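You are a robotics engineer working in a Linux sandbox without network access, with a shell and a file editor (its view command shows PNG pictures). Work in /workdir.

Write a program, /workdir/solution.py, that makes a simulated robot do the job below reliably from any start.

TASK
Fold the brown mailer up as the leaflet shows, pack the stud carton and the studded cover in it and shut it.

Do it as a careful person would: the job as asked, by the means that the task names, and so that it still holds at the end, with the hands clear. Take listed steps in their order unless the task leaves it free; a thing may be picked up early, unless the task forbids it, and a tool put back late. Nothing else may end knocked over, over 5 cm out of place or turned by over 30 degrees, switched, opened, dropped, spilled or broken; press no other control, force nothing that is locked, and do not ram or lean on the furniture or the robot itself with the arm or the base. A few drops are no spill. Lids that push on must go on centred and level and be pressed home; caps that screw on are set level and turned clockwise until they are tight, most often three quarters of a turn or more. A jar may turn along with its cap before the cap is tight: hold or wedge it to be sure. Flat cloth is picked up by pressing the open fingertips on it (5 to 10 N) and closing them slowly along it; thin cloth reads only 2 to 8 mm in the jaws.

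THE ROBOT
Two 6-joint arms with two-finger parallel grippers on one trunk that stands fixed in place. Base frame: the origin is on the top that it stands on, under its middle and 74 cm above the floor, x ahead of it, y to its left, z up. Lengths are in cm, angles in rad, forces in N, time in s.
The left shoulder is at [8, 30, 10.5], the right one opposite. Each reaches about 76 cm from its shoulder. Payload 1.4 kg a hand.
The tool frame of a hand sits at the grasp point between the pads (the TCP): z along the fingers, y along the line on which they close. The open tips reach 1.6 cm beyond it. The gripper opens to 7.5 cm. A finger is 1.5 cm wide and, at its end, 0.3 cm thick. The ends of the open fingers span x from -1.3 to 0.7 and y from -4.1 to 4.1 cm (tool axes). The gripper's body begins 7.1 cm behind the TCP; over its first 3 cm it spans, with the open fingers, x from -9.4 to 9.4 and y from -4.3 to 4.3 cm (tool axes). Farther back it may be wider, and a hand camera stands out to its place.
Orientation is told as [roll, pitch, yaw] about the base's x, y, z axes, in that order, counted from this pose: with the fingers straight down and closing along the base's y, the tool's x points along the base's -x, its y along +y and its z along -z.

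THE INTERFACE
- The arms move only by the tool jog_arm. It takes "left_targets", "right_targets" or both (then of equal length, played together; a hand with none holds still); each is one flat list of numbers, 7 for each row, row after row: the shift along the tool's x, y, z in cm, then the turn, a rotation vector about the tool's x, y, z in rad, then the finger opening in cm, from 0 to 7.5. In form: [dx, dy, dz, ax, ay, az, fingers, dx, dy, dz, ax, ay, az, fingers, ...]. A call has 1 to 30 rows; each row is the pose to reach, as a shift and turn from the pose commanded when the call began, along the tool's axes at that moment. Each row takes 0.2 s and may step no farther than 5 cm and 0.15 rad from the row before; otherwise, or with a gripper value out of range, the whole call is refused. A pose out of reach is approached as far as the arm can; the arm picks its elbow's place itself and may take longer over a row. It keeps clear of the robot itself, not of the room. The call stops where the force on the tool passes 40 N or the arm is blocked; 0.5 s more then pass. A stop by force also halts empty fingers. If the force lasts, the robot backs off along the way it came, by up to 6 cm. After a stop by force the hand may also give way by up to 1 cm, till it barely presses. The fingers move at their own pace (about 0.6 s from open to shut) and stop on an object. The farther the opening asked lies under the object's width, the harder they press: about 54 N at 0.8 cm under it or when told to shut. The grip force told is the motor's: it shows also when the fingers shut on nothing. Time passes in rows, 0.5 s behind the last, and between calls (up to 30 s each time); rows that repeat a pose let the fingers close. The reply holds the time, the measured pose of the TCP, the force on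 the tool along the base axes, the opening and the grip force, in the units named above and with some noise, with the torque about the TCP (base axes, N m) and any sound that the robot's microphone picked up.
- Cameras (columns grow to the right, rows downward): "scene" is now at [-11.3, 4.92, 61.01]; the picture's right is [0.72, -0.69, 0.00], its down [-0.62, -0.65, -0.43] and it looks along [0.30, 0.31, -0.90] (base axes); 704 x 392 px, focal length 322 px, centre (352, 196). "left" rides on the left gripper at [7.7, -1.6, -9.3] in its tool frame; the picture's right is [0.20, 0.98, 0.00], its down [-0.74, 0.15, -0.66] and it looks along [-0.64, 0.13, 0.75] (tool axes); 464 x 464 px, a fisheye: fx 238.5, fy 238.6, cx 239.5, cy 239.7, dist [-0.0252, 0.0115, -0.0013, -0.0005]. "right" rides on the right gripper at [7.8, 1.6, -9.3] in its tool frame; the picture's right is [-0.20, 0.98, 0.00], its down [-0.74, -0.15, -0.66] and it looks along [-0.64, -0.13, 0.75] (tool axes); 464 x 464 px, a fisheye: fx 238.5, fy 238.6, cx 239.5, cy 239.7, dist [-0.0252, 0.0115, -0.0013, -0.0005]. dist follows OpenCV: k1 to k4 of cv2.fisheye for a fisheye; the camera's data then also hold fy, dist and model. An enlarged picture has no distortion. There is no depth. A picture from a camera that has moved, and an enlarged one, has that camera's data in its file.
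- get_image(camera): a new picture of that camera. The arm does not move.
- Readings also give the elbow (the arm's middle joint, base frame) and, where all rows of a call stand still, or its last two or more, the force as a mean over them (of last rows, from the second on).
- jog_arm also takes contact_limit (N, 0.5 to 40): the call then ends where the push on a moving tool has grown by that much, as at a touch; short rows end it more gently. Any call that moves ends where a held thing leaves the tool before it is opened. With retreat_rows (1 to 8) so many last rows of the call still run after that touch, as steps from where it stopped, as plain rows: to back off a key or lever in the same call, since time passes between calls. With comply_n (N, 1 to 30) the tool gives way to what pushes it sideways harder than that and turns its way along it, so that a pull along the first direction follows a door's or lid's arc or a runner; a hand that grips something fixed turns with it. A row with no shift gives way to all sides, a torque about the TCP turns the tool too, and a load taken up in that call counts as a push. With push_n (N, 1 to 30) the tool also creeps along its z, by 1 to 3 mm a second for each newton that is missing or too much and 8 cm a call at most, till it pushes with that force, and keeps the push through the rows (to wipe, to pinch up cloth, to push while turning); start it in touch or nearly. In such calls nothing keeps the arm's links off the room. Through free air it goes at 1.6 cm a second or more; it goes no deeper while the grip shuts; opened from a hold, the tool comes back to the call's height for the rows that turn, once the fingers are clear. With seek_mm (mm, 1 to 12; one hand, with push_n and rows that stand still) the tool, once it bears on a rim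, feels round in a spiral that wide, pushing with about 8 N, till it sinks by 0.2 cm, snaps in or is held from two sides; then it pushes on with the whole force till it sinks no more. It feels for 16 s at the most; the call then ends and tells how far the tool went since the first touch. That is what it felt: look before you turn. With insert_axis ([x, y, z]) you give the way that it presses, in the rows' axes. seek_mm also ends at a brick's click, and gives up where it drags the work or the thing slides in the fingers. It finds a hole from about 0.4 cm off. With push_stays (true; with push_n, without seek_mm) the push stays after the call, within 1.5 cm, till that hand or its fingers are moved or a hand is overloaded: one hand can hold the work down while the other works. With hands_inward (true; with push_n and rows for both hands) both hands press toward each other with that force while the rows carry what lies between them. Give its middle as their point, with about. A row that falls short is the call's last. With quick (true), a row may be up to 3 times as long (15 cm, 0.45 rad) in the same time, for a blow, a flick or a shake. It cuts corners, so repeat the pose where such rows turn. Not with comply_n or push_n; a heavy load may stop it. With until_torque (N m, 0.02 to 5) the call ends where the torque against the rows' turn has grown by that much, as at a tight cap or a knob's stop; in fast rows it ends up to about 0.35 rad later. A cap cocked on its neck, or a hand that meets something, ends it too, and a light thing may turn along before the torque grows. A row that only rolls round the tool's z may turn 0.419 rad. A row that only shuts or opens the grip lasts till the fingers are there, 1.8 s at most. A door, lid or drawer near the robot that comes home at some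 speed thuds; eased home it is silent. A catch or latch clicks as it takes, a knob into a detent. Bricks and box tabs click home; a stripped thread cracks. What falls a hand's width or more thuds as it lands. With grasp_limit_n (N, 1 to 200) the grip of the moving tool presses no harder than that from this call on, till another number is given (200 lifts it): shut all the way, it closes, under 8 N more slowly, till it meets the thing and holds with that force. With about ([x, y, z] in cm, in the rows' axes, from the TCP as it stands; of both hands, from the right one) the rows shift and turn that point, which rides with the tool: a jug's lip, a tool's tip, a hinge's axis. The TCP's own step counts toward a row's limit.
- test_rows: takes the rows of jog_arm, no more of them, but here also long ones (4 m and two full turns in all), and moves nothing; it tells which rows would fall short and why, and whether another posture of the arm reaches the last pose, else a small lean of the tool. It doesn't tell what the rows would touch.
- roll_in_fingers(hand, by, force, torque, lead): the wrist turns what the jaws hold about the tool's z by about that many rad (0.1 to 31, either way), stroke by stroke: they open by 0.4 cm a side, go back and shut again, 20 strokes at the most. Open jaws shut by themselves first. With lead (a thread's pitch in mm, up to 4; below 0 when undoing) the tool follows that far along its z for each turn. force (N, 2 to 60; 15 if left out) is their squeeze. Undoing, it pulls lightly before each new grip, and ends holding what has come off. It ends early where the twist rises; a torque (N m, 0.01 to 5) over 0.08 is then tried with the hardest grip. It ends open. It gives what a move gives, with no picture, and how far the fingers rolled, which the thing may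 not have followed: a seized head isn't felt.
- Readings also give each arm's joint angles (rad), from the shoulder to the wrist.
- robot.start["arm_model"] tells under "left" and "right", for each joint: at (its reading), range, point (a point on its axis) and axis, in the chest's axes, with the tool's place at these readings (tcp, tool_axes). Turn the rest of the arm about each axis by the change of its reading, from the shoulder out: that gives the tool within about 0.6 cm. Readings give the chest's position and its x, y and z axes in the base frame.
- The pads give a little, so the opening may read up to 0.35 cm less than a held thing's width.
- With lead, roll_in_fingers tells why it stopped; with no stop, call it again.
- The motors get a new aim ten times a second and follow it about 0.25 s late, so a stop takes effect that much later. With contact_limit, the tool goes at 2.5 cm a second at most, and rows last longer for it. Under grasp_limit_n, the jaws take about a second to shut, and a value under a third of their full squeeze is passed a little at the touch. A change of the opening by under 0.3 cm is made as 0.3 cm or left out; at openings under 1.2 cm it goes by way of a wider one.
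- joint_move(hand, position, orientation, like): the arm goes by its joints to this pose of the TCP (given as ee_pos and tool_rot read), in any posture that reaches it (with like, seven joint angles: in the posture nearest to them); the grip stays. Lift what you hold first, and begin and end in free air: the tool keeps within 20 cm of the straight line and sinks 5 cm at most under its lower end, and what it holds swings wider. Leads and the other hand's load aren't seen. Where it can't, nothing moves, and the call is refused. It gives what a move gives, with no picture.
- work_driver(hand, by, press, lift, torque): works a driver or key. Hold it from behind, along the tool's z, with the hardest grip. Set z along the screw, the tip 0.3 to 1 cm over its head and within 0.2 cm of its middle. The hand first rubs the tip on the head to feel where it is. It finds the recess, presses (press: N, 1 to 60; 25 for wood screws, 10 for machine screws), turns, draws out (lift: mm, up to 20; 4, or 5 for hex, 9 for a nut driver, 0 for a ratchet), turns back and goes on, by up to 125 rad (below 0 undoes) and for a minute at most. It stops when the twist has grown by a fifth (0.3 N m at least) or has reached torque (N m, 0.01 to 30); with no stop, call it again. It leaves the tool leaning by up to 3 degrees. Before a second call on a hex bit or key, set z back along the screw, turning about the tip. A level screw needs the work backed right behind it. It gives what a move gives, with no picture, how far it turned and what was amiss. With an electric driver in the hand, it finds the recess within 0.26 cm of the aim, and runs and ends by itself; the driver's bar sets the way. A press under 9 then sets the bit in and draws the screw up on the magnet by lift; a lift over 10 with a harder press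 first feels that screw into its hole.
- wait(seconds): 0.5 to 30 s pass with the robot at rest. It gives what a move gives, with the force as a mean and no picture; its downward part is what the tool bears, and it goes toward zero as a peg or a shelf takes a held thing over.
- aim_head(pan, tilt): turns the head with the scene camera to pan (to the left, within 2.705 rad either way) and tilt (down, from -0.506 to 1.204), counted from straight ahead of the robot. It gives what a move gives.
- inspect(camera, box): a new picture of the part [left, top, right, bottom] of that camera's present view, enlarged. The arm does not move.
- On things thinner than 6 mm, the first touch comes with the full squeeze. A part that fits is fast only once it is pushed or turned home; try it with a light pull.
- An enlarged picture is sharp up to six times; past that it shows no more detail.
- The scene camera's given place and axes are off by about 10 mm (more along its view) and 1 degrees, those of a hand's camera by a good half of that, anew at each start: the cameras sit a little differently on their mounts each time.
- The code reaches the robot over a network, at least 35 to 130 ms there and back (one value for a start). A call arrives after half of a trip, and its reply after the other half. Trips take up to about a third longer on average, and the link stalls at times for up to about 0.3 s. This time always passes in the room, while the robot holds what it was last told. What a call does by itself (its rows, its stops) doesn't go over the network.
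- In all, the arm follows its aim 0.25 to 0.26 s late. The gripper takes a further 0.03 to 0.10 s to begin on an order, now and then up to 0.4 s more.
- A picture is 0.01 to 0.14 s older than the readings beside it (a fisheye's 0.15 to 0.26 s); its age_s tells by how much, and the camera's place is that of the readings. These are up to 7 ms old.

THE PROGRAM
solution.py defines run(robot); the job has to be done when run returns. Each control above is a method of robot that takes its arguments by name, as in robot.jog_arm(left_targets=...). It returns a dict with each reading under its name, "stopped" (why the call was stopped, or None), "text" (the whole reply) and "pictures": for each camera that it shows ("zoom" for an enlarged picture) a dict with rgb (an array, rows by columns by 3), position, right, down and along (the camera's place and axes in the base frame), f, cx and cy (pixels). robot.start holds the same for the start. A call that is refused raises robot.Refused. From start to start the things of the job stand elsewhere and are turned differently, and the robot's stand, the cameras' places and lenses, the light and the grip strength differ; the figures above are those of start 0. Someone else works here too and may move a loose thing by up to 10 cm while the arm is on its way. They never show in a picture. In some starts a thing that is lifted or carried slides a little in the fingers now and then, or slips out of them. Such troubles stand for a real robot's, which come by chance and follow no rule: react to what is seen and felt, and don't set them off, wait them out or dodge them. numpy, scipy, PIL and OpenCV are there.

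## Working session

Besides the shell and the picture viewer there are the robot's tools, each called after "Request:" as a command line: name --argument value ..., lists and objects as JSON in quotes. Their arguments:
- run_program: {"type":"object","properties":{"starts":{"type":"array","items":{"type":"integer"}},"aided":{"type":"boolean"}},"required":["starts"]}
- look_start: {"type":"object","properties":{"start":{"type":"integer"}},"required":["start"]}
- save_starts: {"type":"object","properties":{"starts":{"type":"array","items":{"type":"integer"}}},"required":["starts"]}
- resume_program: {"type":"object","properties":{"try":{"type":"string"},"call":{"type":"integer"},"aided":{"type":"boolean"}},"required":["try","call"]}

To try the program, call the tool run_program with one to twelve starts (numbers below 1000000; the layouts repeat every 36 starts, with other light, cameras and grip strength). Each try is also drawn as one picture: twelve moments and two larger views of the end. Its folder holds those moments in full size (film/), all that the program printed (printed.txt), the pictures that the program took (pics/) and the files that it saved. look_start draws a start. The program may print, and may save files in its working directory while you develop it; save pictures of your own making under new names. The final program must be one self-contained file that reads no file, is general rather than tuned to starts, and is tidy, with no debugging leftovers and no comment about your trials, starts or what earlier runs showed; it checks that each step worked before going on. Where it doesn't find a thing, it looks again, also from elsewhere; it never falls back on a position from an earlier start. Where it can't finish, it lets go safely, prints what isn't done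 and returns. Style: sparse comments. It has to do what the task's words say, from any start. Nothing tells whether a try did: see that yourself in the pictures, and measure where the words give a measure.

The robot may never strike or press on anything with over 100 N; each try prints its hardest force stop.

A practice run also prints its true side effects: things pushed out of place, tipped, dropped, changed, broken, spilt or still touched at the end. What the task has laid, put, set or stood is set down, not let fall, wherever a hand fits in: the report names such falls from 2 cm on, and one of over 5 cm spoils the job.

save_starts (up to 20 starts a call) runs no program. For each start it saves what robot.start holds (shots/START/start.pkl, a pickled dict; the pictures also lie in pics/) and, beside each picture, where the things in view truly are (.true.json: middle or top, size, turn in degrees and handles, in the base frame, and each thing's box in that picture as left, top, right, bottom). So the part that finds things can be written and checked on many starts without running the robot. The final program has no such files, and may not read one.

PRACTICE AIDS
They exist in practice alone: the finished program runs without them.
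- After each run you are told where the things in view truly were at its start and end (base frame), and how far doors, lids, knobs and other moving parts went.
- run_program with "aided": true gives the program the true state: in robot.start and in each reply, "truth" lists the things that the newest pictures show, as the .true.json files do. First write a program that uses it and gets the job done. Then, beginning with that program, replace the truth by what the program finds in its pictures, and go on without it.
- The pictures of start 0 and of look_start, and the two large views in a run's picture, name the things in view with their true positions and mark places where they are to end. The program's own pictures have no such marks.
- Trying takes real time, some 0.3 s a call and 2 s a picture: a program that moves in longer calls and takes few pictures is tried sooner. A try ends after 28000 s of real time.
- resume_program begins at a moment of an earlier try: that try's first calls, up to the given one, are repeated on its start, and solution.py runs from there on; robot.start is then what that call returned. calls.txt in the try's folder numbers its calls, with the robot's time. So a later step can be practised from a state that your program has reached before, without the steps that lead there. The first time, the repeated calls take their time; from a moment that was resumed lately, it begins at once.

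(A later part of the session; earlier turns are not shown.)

```bash
cd /workdir; wc -l src/*.py dev/*.py; cat src/10_core.py
```

```text
   353 src/10_core.py
    65 src/15_box.py
   135 src/20_vision.py
    38 src/25_fit.py
    44 src/30_things.py
   248 src/40_job.py
   180 src/45_pack.py
    87 src/48_hold.py
   188 src/50_fold.py
    74 src/60_lid.py
    94 src/70_run.py
    20 dev/cal1.py
    31 dev/cal2.py
    47 dev/cal3.py
    49 dev/des.py
     7 dev/dry.py
    21 dev/ed.py
   135 dev/fake.py
   112 dev/h.py
    38 dev/kin.py
    12 dev/lay.py
    91 dev/lib.py
     9 dev/lk.py
    15 dev/mont.py
    13 dev/ov.py
    26 dev/rect.py
     7 dev/s_all.py
    10 dev/s_lid.py
    11 dev/s_prep.py
     0 dev/short.py
  1506 dev/sol.py
    20 dev/t_park.py
    21 dev/t_self.py
    56 dev/vis.py
  3763 total
"""Folds the roll-end mailer, packs the carton and the cover in it and shuts it."""
import re
import traceback
from contextlib import suppress
from functools import partial

import cv2
import numpy as np
from scipy.optimize import least_squares
from scipy.spatial.distance import cdist
from scipy.spatial.transform import Rotation

UP = np.array([0.0, 0.0, 1.0])
DOWN = np.diag([-1.0, 1.0, -1.0])
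TIP = np.array([0.15, 0.0, 1.6])  # fingertips in the tool frame; all poses below are of this point
JOINTS = [0, 1, 3, 4, 5, 6]
FRICTION_LAG = np.radians([0.25, 0.45, 0.6, 0.3, 0.45, 0.4])
OPEN = 7.5
TRUNK_RADIUS = 4.8
FOOT_BALLS = np.array([(0, 0, 0, 4.0), (-3, 0, 0, 3.5), *((6, y, 1, 4) for y in (-37, -30, -23, 23, 30, 37))])
TOUCH = 0.4  # cm a row while meeting something hard
FINGER_BALLS = [(-0.25, 0.15, -0.5, 0.5), (-0.8, 0.3, -1.7, 0.9), (-0.5, 0.6, -3.5, 1.0), (-2.5, 0.6, -3.5, 1.0),
                (-4.3, 0.8, -5.2, 1.2), (-0.9, 1.0, -5.2, 1.4), (-1, 1.6, -7.2, 1.8), (-4, 1.6, -7.2, 1.7),
                (-7, 1.4, -7.5, 1.5), (-9.3, 1.4, -7.8, 1.4)]
HAND_BALLS = np.array([*((x, y, -9.5, 1.7) for x in (-1, -4.6, -8.3) for y in (-2.9, 0, 2.9)), (-8.5, 0, -11.5, 1.8),
                       (-4.6, 0, -12, 3.1), (-4.6, 0, -15, 3.1), (0, -0.6, -13.8, 1), (2.5, -0.9, -13.5, 1),
                       (5, -1.3, -13.1, 1), (8.2, -1.7, -12.4, 2.1)])


class Failed(Exception):
    pass


class Lost(Failed):
    """What the hand should hold is not in it."""


def turn(vector):
    return Rotation.from_rotvec(vector).as_matrix()


def turn_of(matrix):
    return Rotation.from_matrix(matrix).as_rotvec()


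def rx(deg):
    return turn([np.radians(deg), 0, 0])


def ry(deg):
    return turn([0, np.radians(deg), 0])


def rz(deg):
    return turn([0, 0, np.radians(deg)])


def sin(deg):
    return np.sin(np.radians(deg))


def cos(deg):
    return np.cos(np.radians(deg))


def bearing(v):
    return np.degrees(np.arctan2(v[1], v[0]))


def wrap(deg, period=360):
    return (deg + period / 2) % period - period / 2


def norm(v):
    return np.linalg.norm(v, axis=-1)


def unit(v):
    v = np.asarray(v, float)
    return v / (norm(v)[..., None] + 1e-12)


def vec(*values):
    return np.array(values, float)


def between(key, table):
    """Interpolates a table of rows of numbers."""
    return [np.interp(key, list(table), column) for column in zip(*table.values())]


class Arm:
    """Kinematics of one arm. `fit` holds joint offsets, base error and camera mount error."""

    PRIOR = np.r_[0.01, 0.01, 0.015, [0.035] * 3, 0.7, 0.7, 0.3, [0.012] * 3, [0.5] * 3, [0.008] * 3]

    def __init__(self, name, start):
        model, chest = start["arm_model"][name], np.array(start["chest position"])
        self.name = name
        self.side = 1 if name == "left" else -1
        self.zero = np.array(model["at"])[JOINTS]
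        self.limits = np.array(model["range"])[JOINTS].T + [[0.02], [-0.02]]
        self.easy = np.clip(self.limits, [-1.3, -0.6, 0.8, -1.3, 0.5, -2], [1.3, 1.3, 2.8, 1.5, 2.6, 2])
        self.points = np.array(model["point"])[JOINTS] + chest
        self.axes = unit(np.array(model["axis"])[JOINTS])
        self.R0 = turn(turn_of(np.array(model["tool_axes"]).T))
        self.p0 = np.array(model["tcp"]) + chest + self.R0 @ TIP
        self.base = self.points[0] * [1, 1, 0]
        self.fit = np.zeros(18)
        self.opening = OPEN
        self.sync(start)

    def angles(self, reply):
        return np.array(reply[self.name + "_joint angles"])[JOINTS]

    def reading(self, reply):
        R = Rotation.from_euler("xyz", reply[self.name + "_tool_rot"]).as_matrix() @ DOWN
        return np.array(reply[self.name + "_ee_pos"]) + R @ TIP, R

    def sync(self, reply):
        self.q = self.angles(reply)
        self.lead = np.zeros(6)
        self.commanded = self.reading(reply)

    def chain(self, q):
        R, t, points, axes = np.eye(3), np.zeros(3), [], []
        for point, axis, step in zip(self.points, self.axes, turn(self.axes * (q - self.zero)[:, None])):
            points.append(R @ point + t)
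            axes.append(R @ axis)
            R = R @ step
            t = points[-1] - R @ point
        return R @ self.p0 + t, R @ self.R0, np.array(points), np.array(axes)

    def pose(self, q=None):
        p, R, _, _ = self.chain((self.q if q is None else q) + self.fit[:6])
        lean = turn(self.fit[9:12])
        return lean @ (p - self.base) + self.base + self.fit[6:9], lean @ R

    def balls(self, q=None, opening=None):
        """The arm's shape as spheres: rows of x, y, z and radius."""
        p, R, (_, shoulder, elbow, wrist, _, roll), axes = self.chain((self.q if q is None else q) + self.fit[:6])
        knee = elbow + 0.06 * (wrist - elbow) + 0.22 * np.cross(wrist - elbow, axes[2])
        hub = roll + 3.7 * self.side * axes[5]
        half = (self.opening if opening is None else opening) / 2
        fingers = [(x, side * (y + half), z, r) for x, y, z, r in FINGER_BALLS for side in (1, -1)]
        hand = np.vstack([fingers, HAND_BALLS * [1, self.side, 1, 1]])
        hand[:, :3] = p + hand[:, :3] @ R.T
        links = [(shoulder, elbow, 3.8, 7), (elbow - 1.5 * axes[2], knee - axes[2], 4.2, 2),
                 (elbow + 1.5 * axes[2], knee + axes[2], 4.2, 2), (knee, wrist, 3.9, 8), (wrist, hub, 3.9, 3),
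                 (hub, hub + 8 * self.side * axes[4], 3.7, 4)]
        balls = np.vstack([hand] + [np.linspace([*a, r], [*b, r], count) for a, b, r, count in links])
        return balls + [*self.fit[6:9], 0]

    def solve(self, p, R, q=None):
        """Joint readings at which the fingertips truly have this pose, and the miss in cm."""
        lean = turn(self.fit[9:12]).T
        p, R = lean @ (p - self.base - self.fit[6:9]) + self.base, lean @ R
        if q is None:
            q = vec(-self.side * np.radians(bearing(p - self.base)), 0.4, 1.5, 1.0, 1.57, 0)
        for _ in range(40):
            at, At, points, axes = self.chain(q + self.fit[:6])
            miss = np.r_[p - at, 20 * turn_of(R @ At.T)]
            if norm(miss) < 0.01:
                break
            J = np.vstack([np.cross(axes, at - points).T, 20 * axes.T])
            step = J.T @ np.linalg.solve(J @ J.T + np.eye(6), miss)
            q = np.clip(q + step * min(1, 0.5 / np.abs(step).max()), *self.limits)
        return q, norm(miss)

    def line(self, q, goal, count):
        """Joint rows along the straight line from q to the goal pose."""
        p, R = self.pose(q)
        swing, rows = turn_of(R.T @ goal[1]), []
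        for f in np.arange(1, count + 1) / count:
            q, miss = self.solve(p + f * (goal[0] - p), R @ turn(f * swing), q)
            if miss > 1.5:
                raise Failed(f"the {self.name} arm cannot reach {np.round(goal[0], 1)}")
            rows.append(q)
        return rows

    def targets(self, rows):
        """jog_arm numbers for these rows; each joint is led by what friction makes it lag."""
        p0, R0 = self.commanded
        numbers = []
        for q, opening in rows:
            self.lead = np.clip(self.lead + 2 * (q - self.q), -FRICTION_LAG, FRICTION_LAG)
            self.q, self.opening = q, float(np.clip(opening, 0, OPEN))
            self.commanded = p, R = self.chain(q + self.lead)[:2]
            numbers += [*(R0.T @ (p - R @ TIP - p0) + TIP), *turn_of(R0.T @ R), self.opening]
        return [round(float(x), 5) for x in numbers]


class Rig:
    """Both arms and the cameras, in one calibrated frame."""

    HEAD_PRIOR = np.r_[1.5, 0.7, 0.7, [0.015] * 3]

    def __init__(self, robot):
        self.robot = robot
        self.last = robot.start
        self.left, self.right = self.arms = Arm("left", robot.start), Arm("right", robot.start)
        self.head_fit = np.zeros(6)
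        self.gaze = self.overview = None
        self.clicks = 0

    def call(self, control, **arguments):
        reply = getattr(self.robot, control)(**arguments)
        self.last = {**self.last, **reply, "pictures": None}
        self.clicks += str(reply.get("heard")).count("click")
        return reply

    def other(self, arm):
        return self.right if arm is self.left else self.left

    def where(self, arm):
        return arm.pose(arm.angles(self.last))

    def gap(self, arm):
        return self.last[arm.name + "_opening"]

    def play(self, rows, hold=0, loaded=False, **options):
        """Plays {arm: [(joints, opening), ...]}. Card that shifts in the jaws stops a call; the rest then follows."""
        total = max(len(r) for r in rows.values()) + hold
        rows = {arm: r + r[-1:] * (total - len(r)) for arm, r in rows.items()}
        while any(rows.values()):
            targets = {arm.name + "_targets": arm.targets(r[:30]) for arm, r in rows.items()}
            reply = self.call("jog_arm", **targets, **options)
            stopped = reply["stopped"] or "out of reach" * ("out of reach" in reply["text"])
            if not stopped:
                rows = {arm: r[30:] for arm, r in rows.items()}
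                continue
            for arm in rows:
                arm.sync(self.last)
            row = re.search(r"row (\d+).*left the tool", stopped)
            if not row:
                raise Failed(f"a move ended early ({stopped})")
            if loaded:
                raise Lost("it slipped out")
            for arm, r in rows.items():
                (q, opening), *rest = r[int(row[1]) - 1:]
                rows[arm] = [(x, opening) for x in self.joint_rows(arm, arm.q, q)] + rest

    def go(self, ways, step=1.5, hold=0, **options):
        """Moves {arm: [(place, axes, opening[, step]), ...]} on straight lines, the arms in step."""
        rows = {arm: [(arm.q, arm.opening)] for arm in ways}
        for i in range(max(len(way) for way in ways.values())):
            goals = {arm: way[min(i, len(way) - 1)] for arm, way in ways.items()}
            count = 1
            for arm, goal in goals.items():
                p, R = arm.pose(rows[arm][-1][0])
                pace = (*goal, step)[3]
                count = max(count, norm(goal[0] - p) / pace, abs(goal[2] - rows[arm][-1][1]) / (2 * pace),
                            norm(turn_of(R.T @ goal[1])) / min(0.1, 0.1 * pace))
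            count = int(np.ceil(count - 0.01))
            for arm, goal in goals.items():
                q, opening = rows[arm][-1]
                rows[arm] += zip(arm.line(q, goal, count), np.linspace(opening, goal[2], count + 1)[1:])
        self.play({arm: r[1:] for arm, r in rows.items()}, hold, **options)

    def trace(self, arm, way, most=3.0, **options):
        """Follows poses against a spring, leading each by what the soft arm fell short before."""
        lead = np.zeros(3)
        for p, *rest in way:
            self.go({arm: [(p + lead, *rest)]}, **options)
            lead = np.clip(lead + 0.8 * (p - self.where(arm)[0]), -most, most)

    def room(self, balls, others):
        """How far these spheres stay from other spheres, the table, the trunk and the leaflet."""
        trunk = norm(balls[:, :2]) - TRUNK_RADIUS
        nearest = np.min([(cdist(balls[:, :3], others[:, :3]) - others[:, 3]).min(1),
                          balls[:, 2], trunk, balls[:, 0] + 4 + 0.3 * balls[:, 2]], 0)
        return (nearest - balls[:, 3]).min()

    def joint_rows(self, arm, a, b):
        poses = [arm.pose(q) for q in np.linspace(a, b, 7)]
        count = max(max(norm(p - P) / 3.5, norm(turn_of(r.T @ R)) / 0.11) for (p, r), (P, R) in zip(poses, poses[1:]))
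        return list(np.linspace(a, b, int(6 * count) + 2)[1:])

    def route(self, arm, goal, opening):
        """Joint rows to the goal through free air, by way of other postures if need be."""
        others = np.vstack([self.other(arm).balls() + [0, 0, 0, 1], self.obstacles()])

        def room(q):
            return min(self.room(arm.balls(q, width), others) for width in {opening, arm.opening})

        ends = [(q, room(q) - 0.3) for q in (arm.q, goal)]

        def free(a, b):
            count = int(np.abs(b - a).max() / 0.05) + 2
            postures = np.linspace(a, b, count)[np.argsort(np.arange(count) * 0.618 % 1)[::-1]]
            return all(room(q) > min(2, *(r + 3 * np.abs(q - end).max() for end, r in ends)) for q in postures)

        way, random = [arm.q, goal], np.random.default_rng(0)
        for spread in np.linspace(0.1, 0.9, 1500):
            if all(free(a, b) for a, b in zip(way, way[1:])):
                return [(q, opening) for a, b in zip(way, way[1:]) for q in self.joint_rows(arm, a, b)]
            shares = np.sort(random.uniform(0, 1, (1 + (spread > 0.25), 1)), 0)
            detour = random.normal(0, spread, 6) + random.normal(0, spread / 3, (len(shares), 6))
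            way = [arm.q, *np.clip(arm.q + shares * (goal - arm.q) + detour, *arm.easy), goal]
        raise Failed(f"no free way was found for the {arm.name} arm")

    def swing(self, goals):
        """Moves {arm: (place, axes, opening)} through free air, one arm after the other."""
        for arm, (p, R, opening, *_) in goals.items():
            q, miss = arm.solve(p, R)
            if miss > 1.5:
                raise Failed(f"the {arm.name} arm cannot reach {np.round(p, 1)}")
            if np.abs(q - arm.q).max() > 0.01 or opening != arm.opening:
                self.play({arm: self.route(arm, q, opening)})

    def shifted(self, arm, by, opening=None):
        p, R = arm.pose()
        return p + by, R, arm.opening if opening is None else opening

    def raised(self, arm, z, opening=None):
        return self.shifted(arm, (z - arm.pose()[0][2]) * UP, opening)

    def aim(self, point):
        """Turns the head to a point and returns its new view."""
        offset = point - vec(-10, 0, 61)
        tilt = np.arctan2(-offset[2], norm(offset[:2]))
        self.call("aim_head", pan=float(np.radians(bearing(offset))), tilt=float(min(tilt, 1.2)))
        self.gaze, self.overview = point, self.picture()
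        return self.overview

    def picture(self, camera="scene", box=None):
        if box is None:
            data = self.call("get_image", camera=camera)["pictures"][camera]
        else:
            data = self.call("inspect", camera=camera, box=[int(b) for b in box])["pictures"]["zoom"]
        view = View(data, camera, self.last)
        view.p, view.R = self.camera_pose(view)
        return view

    def close_up(self, point, half):
        """An enlarged picture by the head camera of what lies within `half` cm of a point."""
        view = self.overview
        pixel, size = view.project(point), view.f[0] * half / ((point - view.p) @ view.R[:, 2])
        return self.picture(box=np.clip([pixel - size, pixel + size], 0, view.rgb.shape[1::-1]).ravel())

    def camera_pose(self, view):
        p, R = view.told
        if view.camera == "scene":
            pan, tilt = np.degrees(view.reply["head pan, tilt"])
            head = rz(pan) @ ry(tilt)
            return p + head @ self.head_fit[:3], turn(head @ self.head_fit[3:]) @ R
        arm = getattr(self, view.camera)
        read_p, read_R = arm.reading(view.reply)
        true_p, true_R = arm.pose(arm.angles(view.reply))
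        return (true_p + true_R @ (read_R.T @ (p - read_p) + arm.fit[12:15]),
                true_R @ turn(arm.fit[15:]) @ read_R.T @ R)
```

```bash
cd /workdir; cat src/15_box.py src/20_vision.py src/25_fit.py
```

```text
THICK = 0.3


def blank_panels():
    """Name: parent, a point and the direction of its crease, and its outline on the flat blank.

    X runs from the floor's middle toward the lid, Y to the left. Paired panels are named (kind, side).
    """
    def both(*points):
        return [*points, *((x, -y) for x, y in points[::-1])]

    ear = [(12.05, 10.5), (11.8, 13.74), (10.46, 16.24), (6.88, 16.24), (6.48, 15.85), (6.48, 10.5)]
    panels = {
        "floor": (None, (0, 0), (0, 1), both((-6.15, 10.83), (6.15, 10.83))),
        "front": ("floor", (-6.15, 0), (0, 1), both((-12.28, 10.5), (-6.15, 10.5))),
        "back": ("floor", (6.15, 0), (0, -1), both((6.15, 10.5), (12.24, 10.5))),
        "lid": ("back", (12.24, 0), (0, -1), both((12.24, 9.7), (24.26, 9.7))),
        "flap": ("lid", (24.26, 0), (0, -1), both((24.26, 9.22), (27.5, 9.22), (28.6, 8.93), (29.4, 8.12), (29.7, 7)))}
    for side in (1, -1):
        for kind, parent, y, outline in [
                ("front ear", "front", 10.5, [(-x, y) for x, y in ear]),
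                ("back ear", "back", 10.5, ear),
                ("outer", "floor", 10.83, [(-6.24, 10.83), (-6.24, 16.94), (6.24, 16.94), (6.24, 10.83)]),
                ("top", ("outer", side), 16.94, [(-5.9, 16.94), (-5.9, 17.6), (5.9, 17.6), (5.9, 16.94)]),
                ("inner", ("top", side), 17.6, [(-5.88, 17.6), (-5.67, 23.5), (5.67, 23.5), (5.88, 17.6)]),
                ("wing", "lid", 9.7, [(12.6, 9.7), (12.75, 10.67), (13.35, 11.8), (14.25, 12.7), (15.9, 13.85),
                                      (17.65, 14.85), (21.8, 14.85), (23.62, 9.7)])]:
            panels[kind, side] = parent, (0, side * y), (side, 0), [(x, side * y) for x, y in outline]
    return panels


PANELS = blank_panels()


def placed(points, place):
    """Points of a thing's own frame in the base frame; place is x, y and yaw in degrees."""
    return np.asarray(points, float) @ rz(place[2]).T + vec(place[0], place[1], 0)


def lifted(points, z=0.0):
    return np.c_[points, np.full(len(points), z)]


def panel_frames(place, folds):
    """For each panel the turn and shift that carry it from the flat blank to where it is."""
    frames = {None: (rz(place[2]), vec(place[0], place[1], 0))}
    turns = turn([np.radians(folds.get(name, 0)) * vec(*axis, 0) for name, (_, _, axis, _) in PANELS.items()])
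    for (name, (parent, point, _, _)), step in zip(PANELS.items(), turns):
        (R, t), point = frames[parent], vec(*point, THICK / 2)
        frames[name] = R @ step, t + R @ (point - step @ point)
    return frames


def panel_points(outline, spacing=1.4):
    """Points that cover a convex outline."""
    outline = np.array(outline)
    rim = np.vstack([np.linspace(a, b, int(norm(b - a) / spacing) + 1, endpoint=False)
                     for a, b in zip(outline, np.roll(outline, -1, 0))])
    return lifted(np.vstack([rim + share * (rim.mean(0) - rim) for share in (0, 0.35, 0.7)]), THICK / 2)


PANEL_POINTS = {name: panel_points(panel[3]) for name, panel in PANELS.items()}


class View:
    """A picture with its camera; the columns of R are right, down and along."""

    def __init__(self, data, camera, reply):
        self.camera, self.reply = camera, reply
        self.rgb = np.asarray(data["rgb"])
        self.told = np.array(data["position"]), turn(turn_of(np.c_[data["right"], data["down"], data["along"]]))
        self.p, self.R = self.told
        self.f = vec(data["f"], data.get("fy", data["f"]))
        self.centre = vec(data["cx"], data["cy"])
        self.dist = np.array(data["dist"]) if data.get("model") == "fisheye" else None
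        colour = self.rgb.astype(np.float32) + 4
        self.light = colour.mean(2)
        warmth = np.log(colour[..., 0] / colour[..., 2])
        grey = (self.light > 70) & (self.light < 245) & (np.abs(warmth) < 0.25)
        self.warmth = warmth - (np.median(warmth[grey]) if grey.sum() > 500 else 0)
        self.card = np.clip(self.warmth / 0.4, 0, 1) * np.clip((self.light - 40) / 60, 0, 1)

    def project(self, points, nudge=np.zeros(6)):
        local = (points - self.p - nudge[:3]) @ turn(nudge[3:]) @ self.R
        if self.dist is None:
            scale = 1 / np.maximum(local[..., 2], 1e-3)
        else:
            radius = norm(local[..., :2])
            angle = np.arctan2(radius, local[..., 2])
            scale = angle * np.polyval(np.r_[self.dist[::-1], 1], angle ** 2) / np.maximum(radius, 1e-9)
        return self.centre + self.f * local[..., :2] * scale[..., None]

    def sees(self, pixels, margin=1):
        return np.all((pixels > margin) & (pixels < np.array(self.rgb.shape[1::-1]) - margin), -1)

    def clear_of(self, balls):
        """The pixels that show neither these spheres nor what stands behind the robot."""
        columns, rows = np.meshgrid(*map(np.arange, self.rgb.shape[1::-1]))
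        rays = np.dstack([(np.dstack([columns, rows]) - self.centre) / self.f, np.ones(rows.shape)]) @ self.R.T
        clear = np.float32(self.p[0] - rays[..., 0] * self.p[2] / rays[..., 2] > -6)
        for ball, pixel in zip(balls, self.project(balls[:, :3])):
            offset = ball[:3] - self.p
            size = self.f[0] * (ball[3] + 0.7) * norm(offset) / max(offset @ self.R[:, 2], 10) ** 2
            cv2.circle(clear, np.int32(np.clip(pixel, -9999, 9999)), int(size), 0, -1)
        return clear


def sample(image, pixels):
    grid = np.clip(pixels - 0.5, -9, 9999).astype(np.float32)
    return cv2.remap(image, grid[..., 0], grid[..., 1], cv2.INTER_LINEAR)


# Half of the blank's outline: X from the floor's middle toward the lid, Y sideways.
OUTLINE = np.array([
    (-12.28, 1.05), (-12.28, 10.52), (-12.05, 10.52), (-11.8, 13.74), (-10.46, 16.24), (-6.88, 16.24),
    (-6.48, 15.85), (-6.24, 16.0), (-6.24, 16.94), (-5.9, 16.94), (-5.67, 23.5), (-4.5, 23.5), (-4.3, 23.8),
    (-2.3, 23.8), (-2.1, 23.5), (2.1, 23.5), (2.3, 23.8), (4.3, 23.8), (4.5, 23.5), (5.67, 23.5), (5.9, 16.94),
    (6.24, 16.94), (6.24, 16.0), (6.48, 15.85), (6.88, 16.24), (10.46, 16.24), (11.8, 13.74), (12.0, 10.7),
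    (12.4, 10.6), (12.75, 10.67), (13.35, 11.8), (14.25, 12.7), (15.9, 13.85), (17.65, 14.85), (21.8, 14.85),
    (23.62, 9.7), (24.26, 9.7), (24.4, 9.22), (27.5, 9.22), (28.6, 8.93), (29.4, 8.12), (29.7, 7.0), (29.7, 0)])
BLANK = np.vstack([OUTLINE, OUTLINE[::-1] * [1, -1]])


def rim_points(polygon, spacing=0.6):
    """Points along the longer sides of a clockwise polygon, with their outward normals."""
    points, normals = [], []
    for a, b in zip(polygon, polygon[1:]):
        count, along = int(norm(b - a) / spacing), unit(b - a)
        points += [a + (b - a) * (i + 0.5) / count for i in range(count)]
        normals += [(-along[1], along[0])] * count
    return np.array(points), np.array(normals)


def find_blank(views):
    """Rough place of the flat blank by matching its shape in a plan view, and the match's quality."""
    xs, ys = np.arange(-40, 90.0), np.arange(-95, 95.0)
    ground = np.dstack([*np.meshgrid(xs, ys), np.full((len(ys), len(xs)), THICK)])
    votes = np.zeros(ground.shape[:2], np.float32)
    for view in views:
        pixels = view.project(ground)
        votes += (sample(view.light, pixels) > 70) * np.sign(sample(view.card, pixels) - 0.5)
    votes = np.clip(votes, -0.5, 1)
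    best = 0, 0, None
    for yaw in range(0, 360, 3):
        shape = np.zeros((71, 71), np.uint8)
        corners = placed(lifted(BLANK), (35, 35, yaw))[:, :2]
        cv2.fillPoly(shape, [np.int32(corners * 16)], 1, shift=4)
        pattern = 2 * np.float32(shape) - cv2.dilate(shape, np.ones((7, 7), np.uint8))
        _, score, _, (i, j) = cv2.minMaxLoc(cv2.matchTemplate(votes, pattern / int(shape.sum()), cv2.TM_CCORR))
        if score > best[0]:
            visible = (votes[j:j + 71, i:i + 71][shape > 0] != 0).mean()
            best = score, score / max(visible, 0.6), vec(xs[i + 35], ys[j + 35], yaw)
    return best[1:]


def card_edges(view, points, normals, nudge, reach):
    """Where the card ends in the picture, searched across each given piece of its edge."""
    pixels = view.project(points, nudge)
    along = unit(view.project(points + 0.05 * np.cross(normals, UP), nudge) - pixels)
    across = along[:, ::-1] * [1, -1]
    across *= np.sign(((view.project(points + 0.05 * normals, nudge) - pixels) * across).sum(1))[:, None]
    steps = np.arange(-reach - 3, reach + 3.01, 0.5)
    lines = pixels[:, None] + steps[:, None] * across[:, None]
    drop = cv2.filter2D(sample(view.card, lines), -1, np.float32([[1, 1, 1, 1, 0, -1, -1, -1, -1]]) / 4)[:, 6:-6]
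    steps = steps[6:-6]
    score = drop * (sample(view.light, lines)[:, 12:] > 65) * (1 - 0.3 * np.abs(steps) / reach)
    rows, i = np.arange(len(points)), score.argmax(1)
    good = (score[rows, i] > 0.45) & (i > 0) & (i < len(steps) - 1)
    i = np.clip(i, 1, len(steps) - 2)
    a, b, c = drop[rows, i - 1], drop[rows, i], drop[rows, i + 1]
    offset = steps[i] + 0.5 * np.clip(0.5 * (a - c) / np.minimum(a - 2 * b + c, -1e-6), -1, 1)
    return pixels + offset[:, None] * across, across, good


def sight_blank(view, place, reaches=(30, 20, 10, 5, 3, 3)):
    """The camera's pose in the flat blank's frame, with a weight matrix; None if it shows too little."""
    points, normals = rim_points(BLANK)
    points, normals = placed(lifted(points, THICK), place), lifted(normals) @ rz(place[2]).T
    points[:, 2] -= 0.6 * THICK * (((view.p - points) * normals).sum(1) > 0)
    nudge = np.zeros(6)
    for reach in reaches:
        found, across, good = card_edges(view, points, normals, nudge, reach)
        if good.sum() < 60:
            return None

        def misses(x):
            return np.r_[((view.project(points[good], x) - found[good]) * across[good]).sum(1),
                         x * np.repeat([0.1, 1], 3) * reach]

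        fit = least_squares(misses, nudge, loss="cauchy", f_scale=max(0.5, reach / 6))
        nudge = fit.x
    if np.median(np.abs(fit.fun)) > 0.5:
        return None
    back = rz(-place[2])
    spread = np.linalg.inv(fit.jac.T @ fit.jac) + np.diag(np.repeat([0.04, 0.0015], 3) ** 2)
    weight = np.linalg.inv(np.linalg.cholesky(spread)) @ np.kron(np.eye(2), back.T)
    return back @ (view.p + nudge[:3] - vec(*place[:2], 0)), back @ turn(nudge[3:]) @ view.R, weight




def silhouette(view, place, folds):
    """The pixels that the box covers in a view."""
    image, frames = np.zeros(view.light.shape, np.uint8), panel_frames(place, folds)
    for name, (*_, outline) in PANELS.items():
        R, t = frames[name]
        pixels = view.project(np.vstack([lifted(outline), lifted(outline, THICK)]) @ R.T + t) - 0.5
        cv2.fillConvexPoly(image, cv2.convexHull(np.int32(16 * pixels)), 1, shift=4)
    return np.float32(image)


def card_area(view):
    seen = np.uint8(cv2.blur(view.warmth, (3, 3)) > 0.28)
    return cv2.drawContours(seen, cv2.findContours(seen, cv2.RETR_EXTERNAL, cv2.CHAIN_APPROX_SIMPLE)[0], -1, 1, -1)


def fit_box(view, clear, place, folds, loose):
    """Fits the box's place and its loose creases {name: spread in degrees} to the card in the clear pixels.

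    Returns the share of the box's area that stays unexplained, the place and the folds.
    """
    scale, firmness = np.r_[1, 1, 3, [4] * len(loose)], np.r_[0.02, 0.02, 0.02, 4 / vec(*loose.values())]

    def state(x):
        x = x * scale
        return place + x[:3], {**folds, **{name: folds.get(name, 0) + turned for name, turned in zip(loose, x[3:])}}

    def misses(x, blur):
        image = (silhouette(view, *state(x)) - seen) * clear
        return cv2.GaussianBlur(cv2.resize(image, None, fx=0.25, fy=0.25, interpolation=cv2.INTER_AREA), (0, 0), blur).ravel()

    seen, x = card_area(view), np.zeros(len(scale))
    for blur in np.repeat([8, 4, 2, 1], 4):
        miss = misses(x, blur)
        J = np.array([misses(x + step, blur) - misses(x - step, blur) for step in 0.1 * blur * np.eye(len(x))]) / (0.2 * blur)
        x -= np.clip(np.linalg.solve(J @ J.T + np.diag(firmness ** 2 + 0.5), J @ miss + firmness ** 2 * x), -3, 3)
    return np.abs(misses(x, 1)).mean() / silhouette(view, *state(x)).mean(), *state(x)
```

```bash
cd /workdir; cat src/30_things.py src/40_job.py
```

```text
THINGS = {"carton": vec(8.5, 5.0, 2.0), "cover": vec(7.8, 5.4, 1.7)}


def footprint(name, place):
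    """Points all over a thing's top."""
    return placed(THINGS[name] * [(x, y, 1) for x in np.linspace(-0.5, 0.5, 5) for y in (-0.5, 0, 0.5)], place)


def thing_pattern(name, yaw, cell):
    """Plan of a thing's marks (the carton's blue rim, the cover's dark studs) and of the area that counts."""
    ticks = cell * np.arange(-int(5.2 / cell), int(5.2 / cell) + 1)
    spots = np.dstack(np.meshgrid(ticks, ticks)) @ rz(yaw)[:2, :2]

    def depth(middle, half):
        return (half - np.abs(spots - middle)).min(2)

    if name == "carton":
        marks, area = -depth(0, (3.78, 2.05)), depth(0, (4.25, 2.5))
    else:
        marks = np.max([depth(stud, 0.92) for stud in [(0, 1.25), (2.5, -1.25), (-2.5, -1.25)]], 0)
        area = depth(0, (3.65, 2.45))
    return np.float32(np.clip(0.5 + marks / (cell + 0.15), 0, 1)), np.float32(area > 0)


def find_thing(view, name, middle, reach):
    """The best match for a thing within `reach` (x, y) of `middle`: its quality and place."""
    blue = np.clip(-view.warmth, 0, 0.8) * np.clip(view.rgb[..., 2] / np.float32(50), 0, 1)
    marks = blue if name == "carton" else -view.light / 90
    place, turns = vec(*middle[:2], 0), np.arange(0, 180 if name == "carton" else 360, 8)
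    for cell in (0.3, 0.08):
        xs, ys = (np.arange(m - r - 5.2, m + r + 5.2, cell) for m, r in zip(place, reach))
        pixels = view.project(np.dstack([*np.meshgrid(xs, ys), np.full((len(ys), len(xs)), THINGS[name][2])]))
        grain = np.random.default_rng(0).normal(0, 0.06, pixels.shape[:2])  # keeps faint texture from matching
        plan = np.float32(sample(marks, pixels) + grain * np.where(view.sees(pixels), 1, 10))
        score = 0
        for yaw in place[2] + turns:
            pattern, area = thing_pattern(name, yaw, cell)
            _, best, _, (i, j) = cv2.minMaxLoc(cv2.matchTemplate(plan, pattern, cv2.TM_CCOEFF_NORMED, mask=area))
            if best > score:
                score, place = best, vec(xs[i + len(area) // 2], ys[j + len(area) // 2], yaw)
        reach, turns = (0.6, 0.6), np.arange(-7, 8)
    return score, place
WORK_PLACE = vec(25.5, -2.5)
FRONT_PLACE = vec(25, -2, -8)
SIDE_PLACE = vec(27, -7, -8)
LID_PLACE = vec(28, -6, 6)
WORK_WIDTH = 25  # the box is folded to the right of this y
LEANS = (-30, -15, 0, 15, 27, 38)
PACKING_LEAN = 36  # keeps the hand off the upright lid


def upright(heading, lean=0.0, toward=0.0):
    """Fingers down with the camera looking along `heading`, the wrist leaning `lean` degrees `toward` a bearing."""
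    return turn(np.radians(lean) * vec(-sin(toward), cos(toward), 0)) @ rz(heading) @ DOWN


def over(place, lean, z, opening=OPEN, step=1.5):
    """The pose that grips a thing lying at this place across its width, raised by z."""
    return vec(*place[:2], z), upright(place[2], lean, place[2] + 180), opening, step


def hand_hull(p, R):
    corners = [(x, y * side, z) for x, y, z in [(0, 4.1, 0), (-4.8, 4.3, -4.2), (-9.5, 4.3, -6.8), (9.3, 3.6, -9.9)]
               for side in (1, -1)]
    return p + np.array(corners) @ R.T


def apart(a, b):
    """How far two places of the box differ, in cm at its ends."""
    return max(norm((a - b)[:2]), abs(wrap(a[2] - b[2])) / 4)


FRONT_GRIP = vec(-6.15, 6.5, 3.4), upright(-90, 25, 90)
SIDE_GRIP = vec(-2.1, 10.5, 4.1), upright(0, 47, 180)


class Job(Rig):
    def __init__(self, robot):
        super().__init__(robot)
        self.places = []     # where the flat blank has lain
        self.sightings = []  # (view, index into places, camera pose on the blank)
        self.box = None
        self.folds = {}      # crease angles by panel
        self.grips = {}      # where each hand holds the box
        self.locked = []     # the hands on whose side the wall is locked
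        self.things = {}     # places of what is to be packed
        self.thwarted = []   # grips on things that the arm could not carry through
        self.doubted = None  # the place at which a hand camera last missed a thing
        self.unfinished = "laying the flat mailer ready"
        self.table = None    # x of its far edge, y of its left edge

    def obstacles(self):
        balls = [np.zeros((1, 4))] + [lifted(placed([(-2, 0, 0), (2, 0, 0)], at), 3.3) for at in self.things.values()]
        if self.box is not None:
            frames = panel_frames(self.box, self.folds)
            balls += [lifted(points @ frames[name][0].T + frames[name][1], 0.2) for name, points in PANEL_POINTS.items()]
        return np.vstack(balls)

    def rest_pose(self, arm):
        return vec(26, 46 * arm.side, 13), upright(20 * arm.side), OPEN

    def note_blank(self, view):
        sighting = sight_blank(view, self.places[-1])
        if sighting:
            self.sightings.append((view, len(self.places) - 1, sighting))
        return sighting is not None

    def calibrate(self):
        """Fits the arms, the cameras and the blank's places to all sightings of the flat blank."""
        prior = np.r_[Arm.PRIOR, Arm.PRIOR, self.HEAD_PRIOR]

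        def misses(x):
            self.left.fit, self.right.fit, self.head_fit = np.split(x[:42] * prior, [18, 36])
            self.places = list(x[42:].reshape(-1, 3).copy())
            out = [x[:42]]
            for view, index, (p, R, weight) in self.sightings:
                place = self.places[index]
                at, At = self.camera_pose(view)
                back = rz(-place[2])
                out.append(weight @ np.r_[back @ (at - vec(*place[:2], 0)) - p, turn_of(back @ At @ R.T)])
            return np.concatenate(out)

        guess = np.r_[np.r_[self.left.fit, self.right.fit, self.head_fit] / prior, np.ravel(self.places)]
        self.res = misses(least_squares(misses, guess, loss="soft_l1", f_scale=2, ftol=1e-3, max_nfev=12).x)
        self.box = self.places[-1]

    def locate_blank(self):
        """Finds the flat blank with the head camera, near its last place first."""
        spots = [vec(20, 25, 0), vec(20, -25, 0), vec(30, 0, 0), vec(15, 55, 0), vec(15, -55, 0)]
        if self.box is not None:
            spots.insert(0, placed((6, 0, 0), self.box))
        views = []
        for spot in spots:
            views.append(self.aim(spot))
            score, place = find_blank(views)
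            self.log("blank", score, place)
            if score > 0.8:
                self.places.append(place)
                if sum(self.note_blank(view) for view in views):
                    return self.calibrate()
                self.places.pop()
        raise Failed("the flat mailer was not found")

    def rest(self, *arms):
        self.swing({arm: self.rest_pose(arm) for arm in arms or self.arms})

    def survey(self, arm, count):
        """Looks at the flat blank with a hand camera from varied postures."""
        random, middle = np.random.default_rng(len(self.sightings)), placed((4, 0, 0), self.box)
        for _ in range(3000):
            p = middle + random.uniform([-12, -30, 7], [16, 30, 14])
            R = upright(bearing(middle - p) + random.uniform(-50, 50), random.uniform(0, 55), random.uniform(0, 360))
            eye, sight = p + R @ [7.5, 0, -11], R @ [-0.64, 0, 0.77]
            if unit(middle - eye) @ sight < cos(30) or not 15 < norm(p - arm.base) < 42:
                continue
            q, miss = arm.solve(p, R)
            if miss > 0.05 or not 0.5 < np.abs(q - arm.q).max() < 1.8:
                continue
            swept = np.vstack([hand_hull(*arm.pose(x)) for x in np.linspace(arm.q, q, 8)])
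            if swept[:, 2].min() < 4.5 or swept[:, 0].min() < 9 or norm((swept - arm.base)[:, :2]).min() < 10:
                continue
            self.swing({arm: (p, R, OPEN)})
            self.call("wait", seconds=0.5)
            self.note_blank(self.picture(arm.name))
            count -= 1
            if not count:
                break
        self.rest(arm)

    def look(self, *guesses):
        """Follows the box with the head camera. Each guess holds creases as they may be now, the likeliest first."""
        def fit(guess, spin):
            folds = {**self.folds, **guess}
            loose = {name: 6 for name in ("front", "back", "lid", "flap") if name in folds} | dict.fromkeys(guess, 40)
            misfit, *state = fit_box(view, clear, self.box + spin * UP, folds, loose)
            return misfit * (1.5 if spin else 1) + 0.003 * guesses.index(guess), *state

        middle = placed((4, 0, 2), self.box)
        if norm(middle - self.gaze) > 12:
            self.aim(middle)
        view = self.close_up(middle, 34)
        clear = view.clear_of(np.vstack([self.left.balls(), self.right.balls(), FOOT_BALLS]))
        self.seen = view, clear
        fits, guesses = [], guesses or [{}]
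        for spin in (0, 40, -40, 80, -80):
            fits += [fit(guess, spin) for guess in guesses]
            misfit, place, folds = min(fits, key=lambda result: result[0])
            if misfit < 0.1:
                break
        self.box, self.folds = vec(*place[:2], wrap(place[2])), folds
        for arm in self.grips:
            self.note_grip(arm)
        return misfit

    def note_grip(self, arm, press=0.0):
        (p, R), mirror = arm.pose(), np.diag([1.0, arm.side, 1.0])
        back = mirror @ rz(-self.box[2])
        self.grips[arm] = back @ (p - vec(*self.box[:2], press)), back @ R @ mirror

    def unmoved(self):
        """Looks whether the box still lies where it was."""
        before = self.box, self.folds
        self.look()
        if apart(self.box, before[0]) > 1.1:
            return False
        self.box, self.folds = before
        return True

    def measure(self, count):
        """Calibrates both arms on the flat blank."""
        for _ in range(3):
            self.locate_blank()
            kept = len(self.sightings)
            for arm in self.arms:
                self.survey(arm, count)
            if self.unmoved():
                return self.calibrate()
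            del self.sightings[kept:]
        raise Failed("the mailer does not stay in its place")

    def clearance(self, points):
        """How far each point lies beside all that is on the table."""
        balls = self.obstacles()
        return (cdist(np.array(points)[:, :2], balls[:, :2]) - balls[:, 3]).min(1)

    def feel_edge(self, axis, near, far, lanes):
        """Finds where the table ends along x or y, by light taps in the freest of the lanes."""
        def spot(value, lane):
            return vec(value, lane, 0) if axis == 0 else vec(lane, value, 0)

        lane = max(lanes, key=lambda lane: self.clearance([spot(v, lane) for v in np.linspace(near + 2, far, 9)]).min())
        arm = self.left if spot(near, lane)[1] > 0 else self.right

        def at(value, z, step=1.5):
            heading = bearing(spot(value, lane) - arm.base)
            return spot(value, lane) + z * UP, upright(heading, 25 * (axis == 0), heading + 180), 0, step

        self.swing({arm: at((near + far) / 2, 5)})
        while far - near > 1:
            value = (near + far) / 2
            if self.clearance([spot(value, lane)])[0] < 1:
                near = value
                continue
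            self.go({arm: [at(value, 4), at(value, 1.3), at(value, -1.2, TOUCH)]})
            self.rep(arm)
            near, far = (near, value) if self.where(arm)[0][2] < -0.7 else (value, far)
            self.go({arm: [at(value, 4)]})
        self.rest(arm)
        return near - 0.5

    def drag(self, touches, goal):
        """Slides the blank to a place, pressing lightly on it at {arm: point of the blank}."""
        def at(arm, place, by, step=1.5):
            p = placed(touches[arm], place)
            return p + by, upright(0.7 * bearing(p - arm.base)), 0, step

        self.swing({arm: at(arm, self.box, 5 * UP) for arm in touches})
        self.go({arm: [at(arm, self.box, 1.3 * UP), at(arm, self.box, -0.7 * UP, TOUCH)] for arm in touches})
        lead = {arm: (self.where(arm)[0][2] - 0.85) * UP for arm in touches}
        count = int(norm((goal - self.box) * [1, 1, 0.26]) / 4) + 2
        for place in [*np.linspace(self.box, goal, count)[1:], goal]:
            self.go({arm: [at(arm, place, lead[arm])] for arm in touches})
            for arm in touches:  # friction makes the soft arms trail
                short = placed(touches[arm], place) - self.where(arm)[0]
                lead[arm] = np.clip(lead[arm] + 0.8 * short * [1, 1, 0], -4, 4)
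            self.log('   ', place, self.tbox(), *lead.values(), *(self.last[a.name + '_ft_force'][2] for a in touches))
        self.go({arm: [at(arm, goal, 0.3 * lead[arm]), at(arm, goal, 5 * UP)] for arm in touches})
        self.box = 0.25 * self.box + 0.75 * goal
        self.rest(*touches)
        self.look()

    def square_blank(self, goal):
        """Brings the blank between the arms, lid away. Strokes overshoot by what the fingers bend."""
        spots = [vec(x, y, 0) * side for x, y in [(9.3, 12.3), (0, 14.5), (-9.3, 12.3)] for side in (1, -1)]
        for _ in range(16):
            x, y, yaw = self.box
            swing = wrap(-yaw - 100) + 100
            shift = goal - self.box[:2]
            if norm(shift) < 1.3 and abs(swing) < 5:
                return
            if norm(shift) > 5:
                shift[1] *= shift[0] < 4  # first out from the leaflet's foot
                self.drag({self.left if y > 0 else self.right: (4, 0, 0)}, self.box + [*(shift + unit(shift)), 0])
                continue
            swing = np.clip(1.1 * swing + np.clip(swing, -3, 3), -100, 100)
            spot = min(spots, key=lambda p: abs(wrap(bearing(p) + yaw + 0.2 * swing - 90)))
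            begin = wrap(bearing(spot) + yaw - 90)
            self.drag({arm: arm.side * spot for arm in self.arms},
                      self.box + [*(shift + 0.5 * unit(shift)), np.clip(swing, -72 - begin, 72 - begin)])
        raise Failed("the mailer could not be laid square")
```

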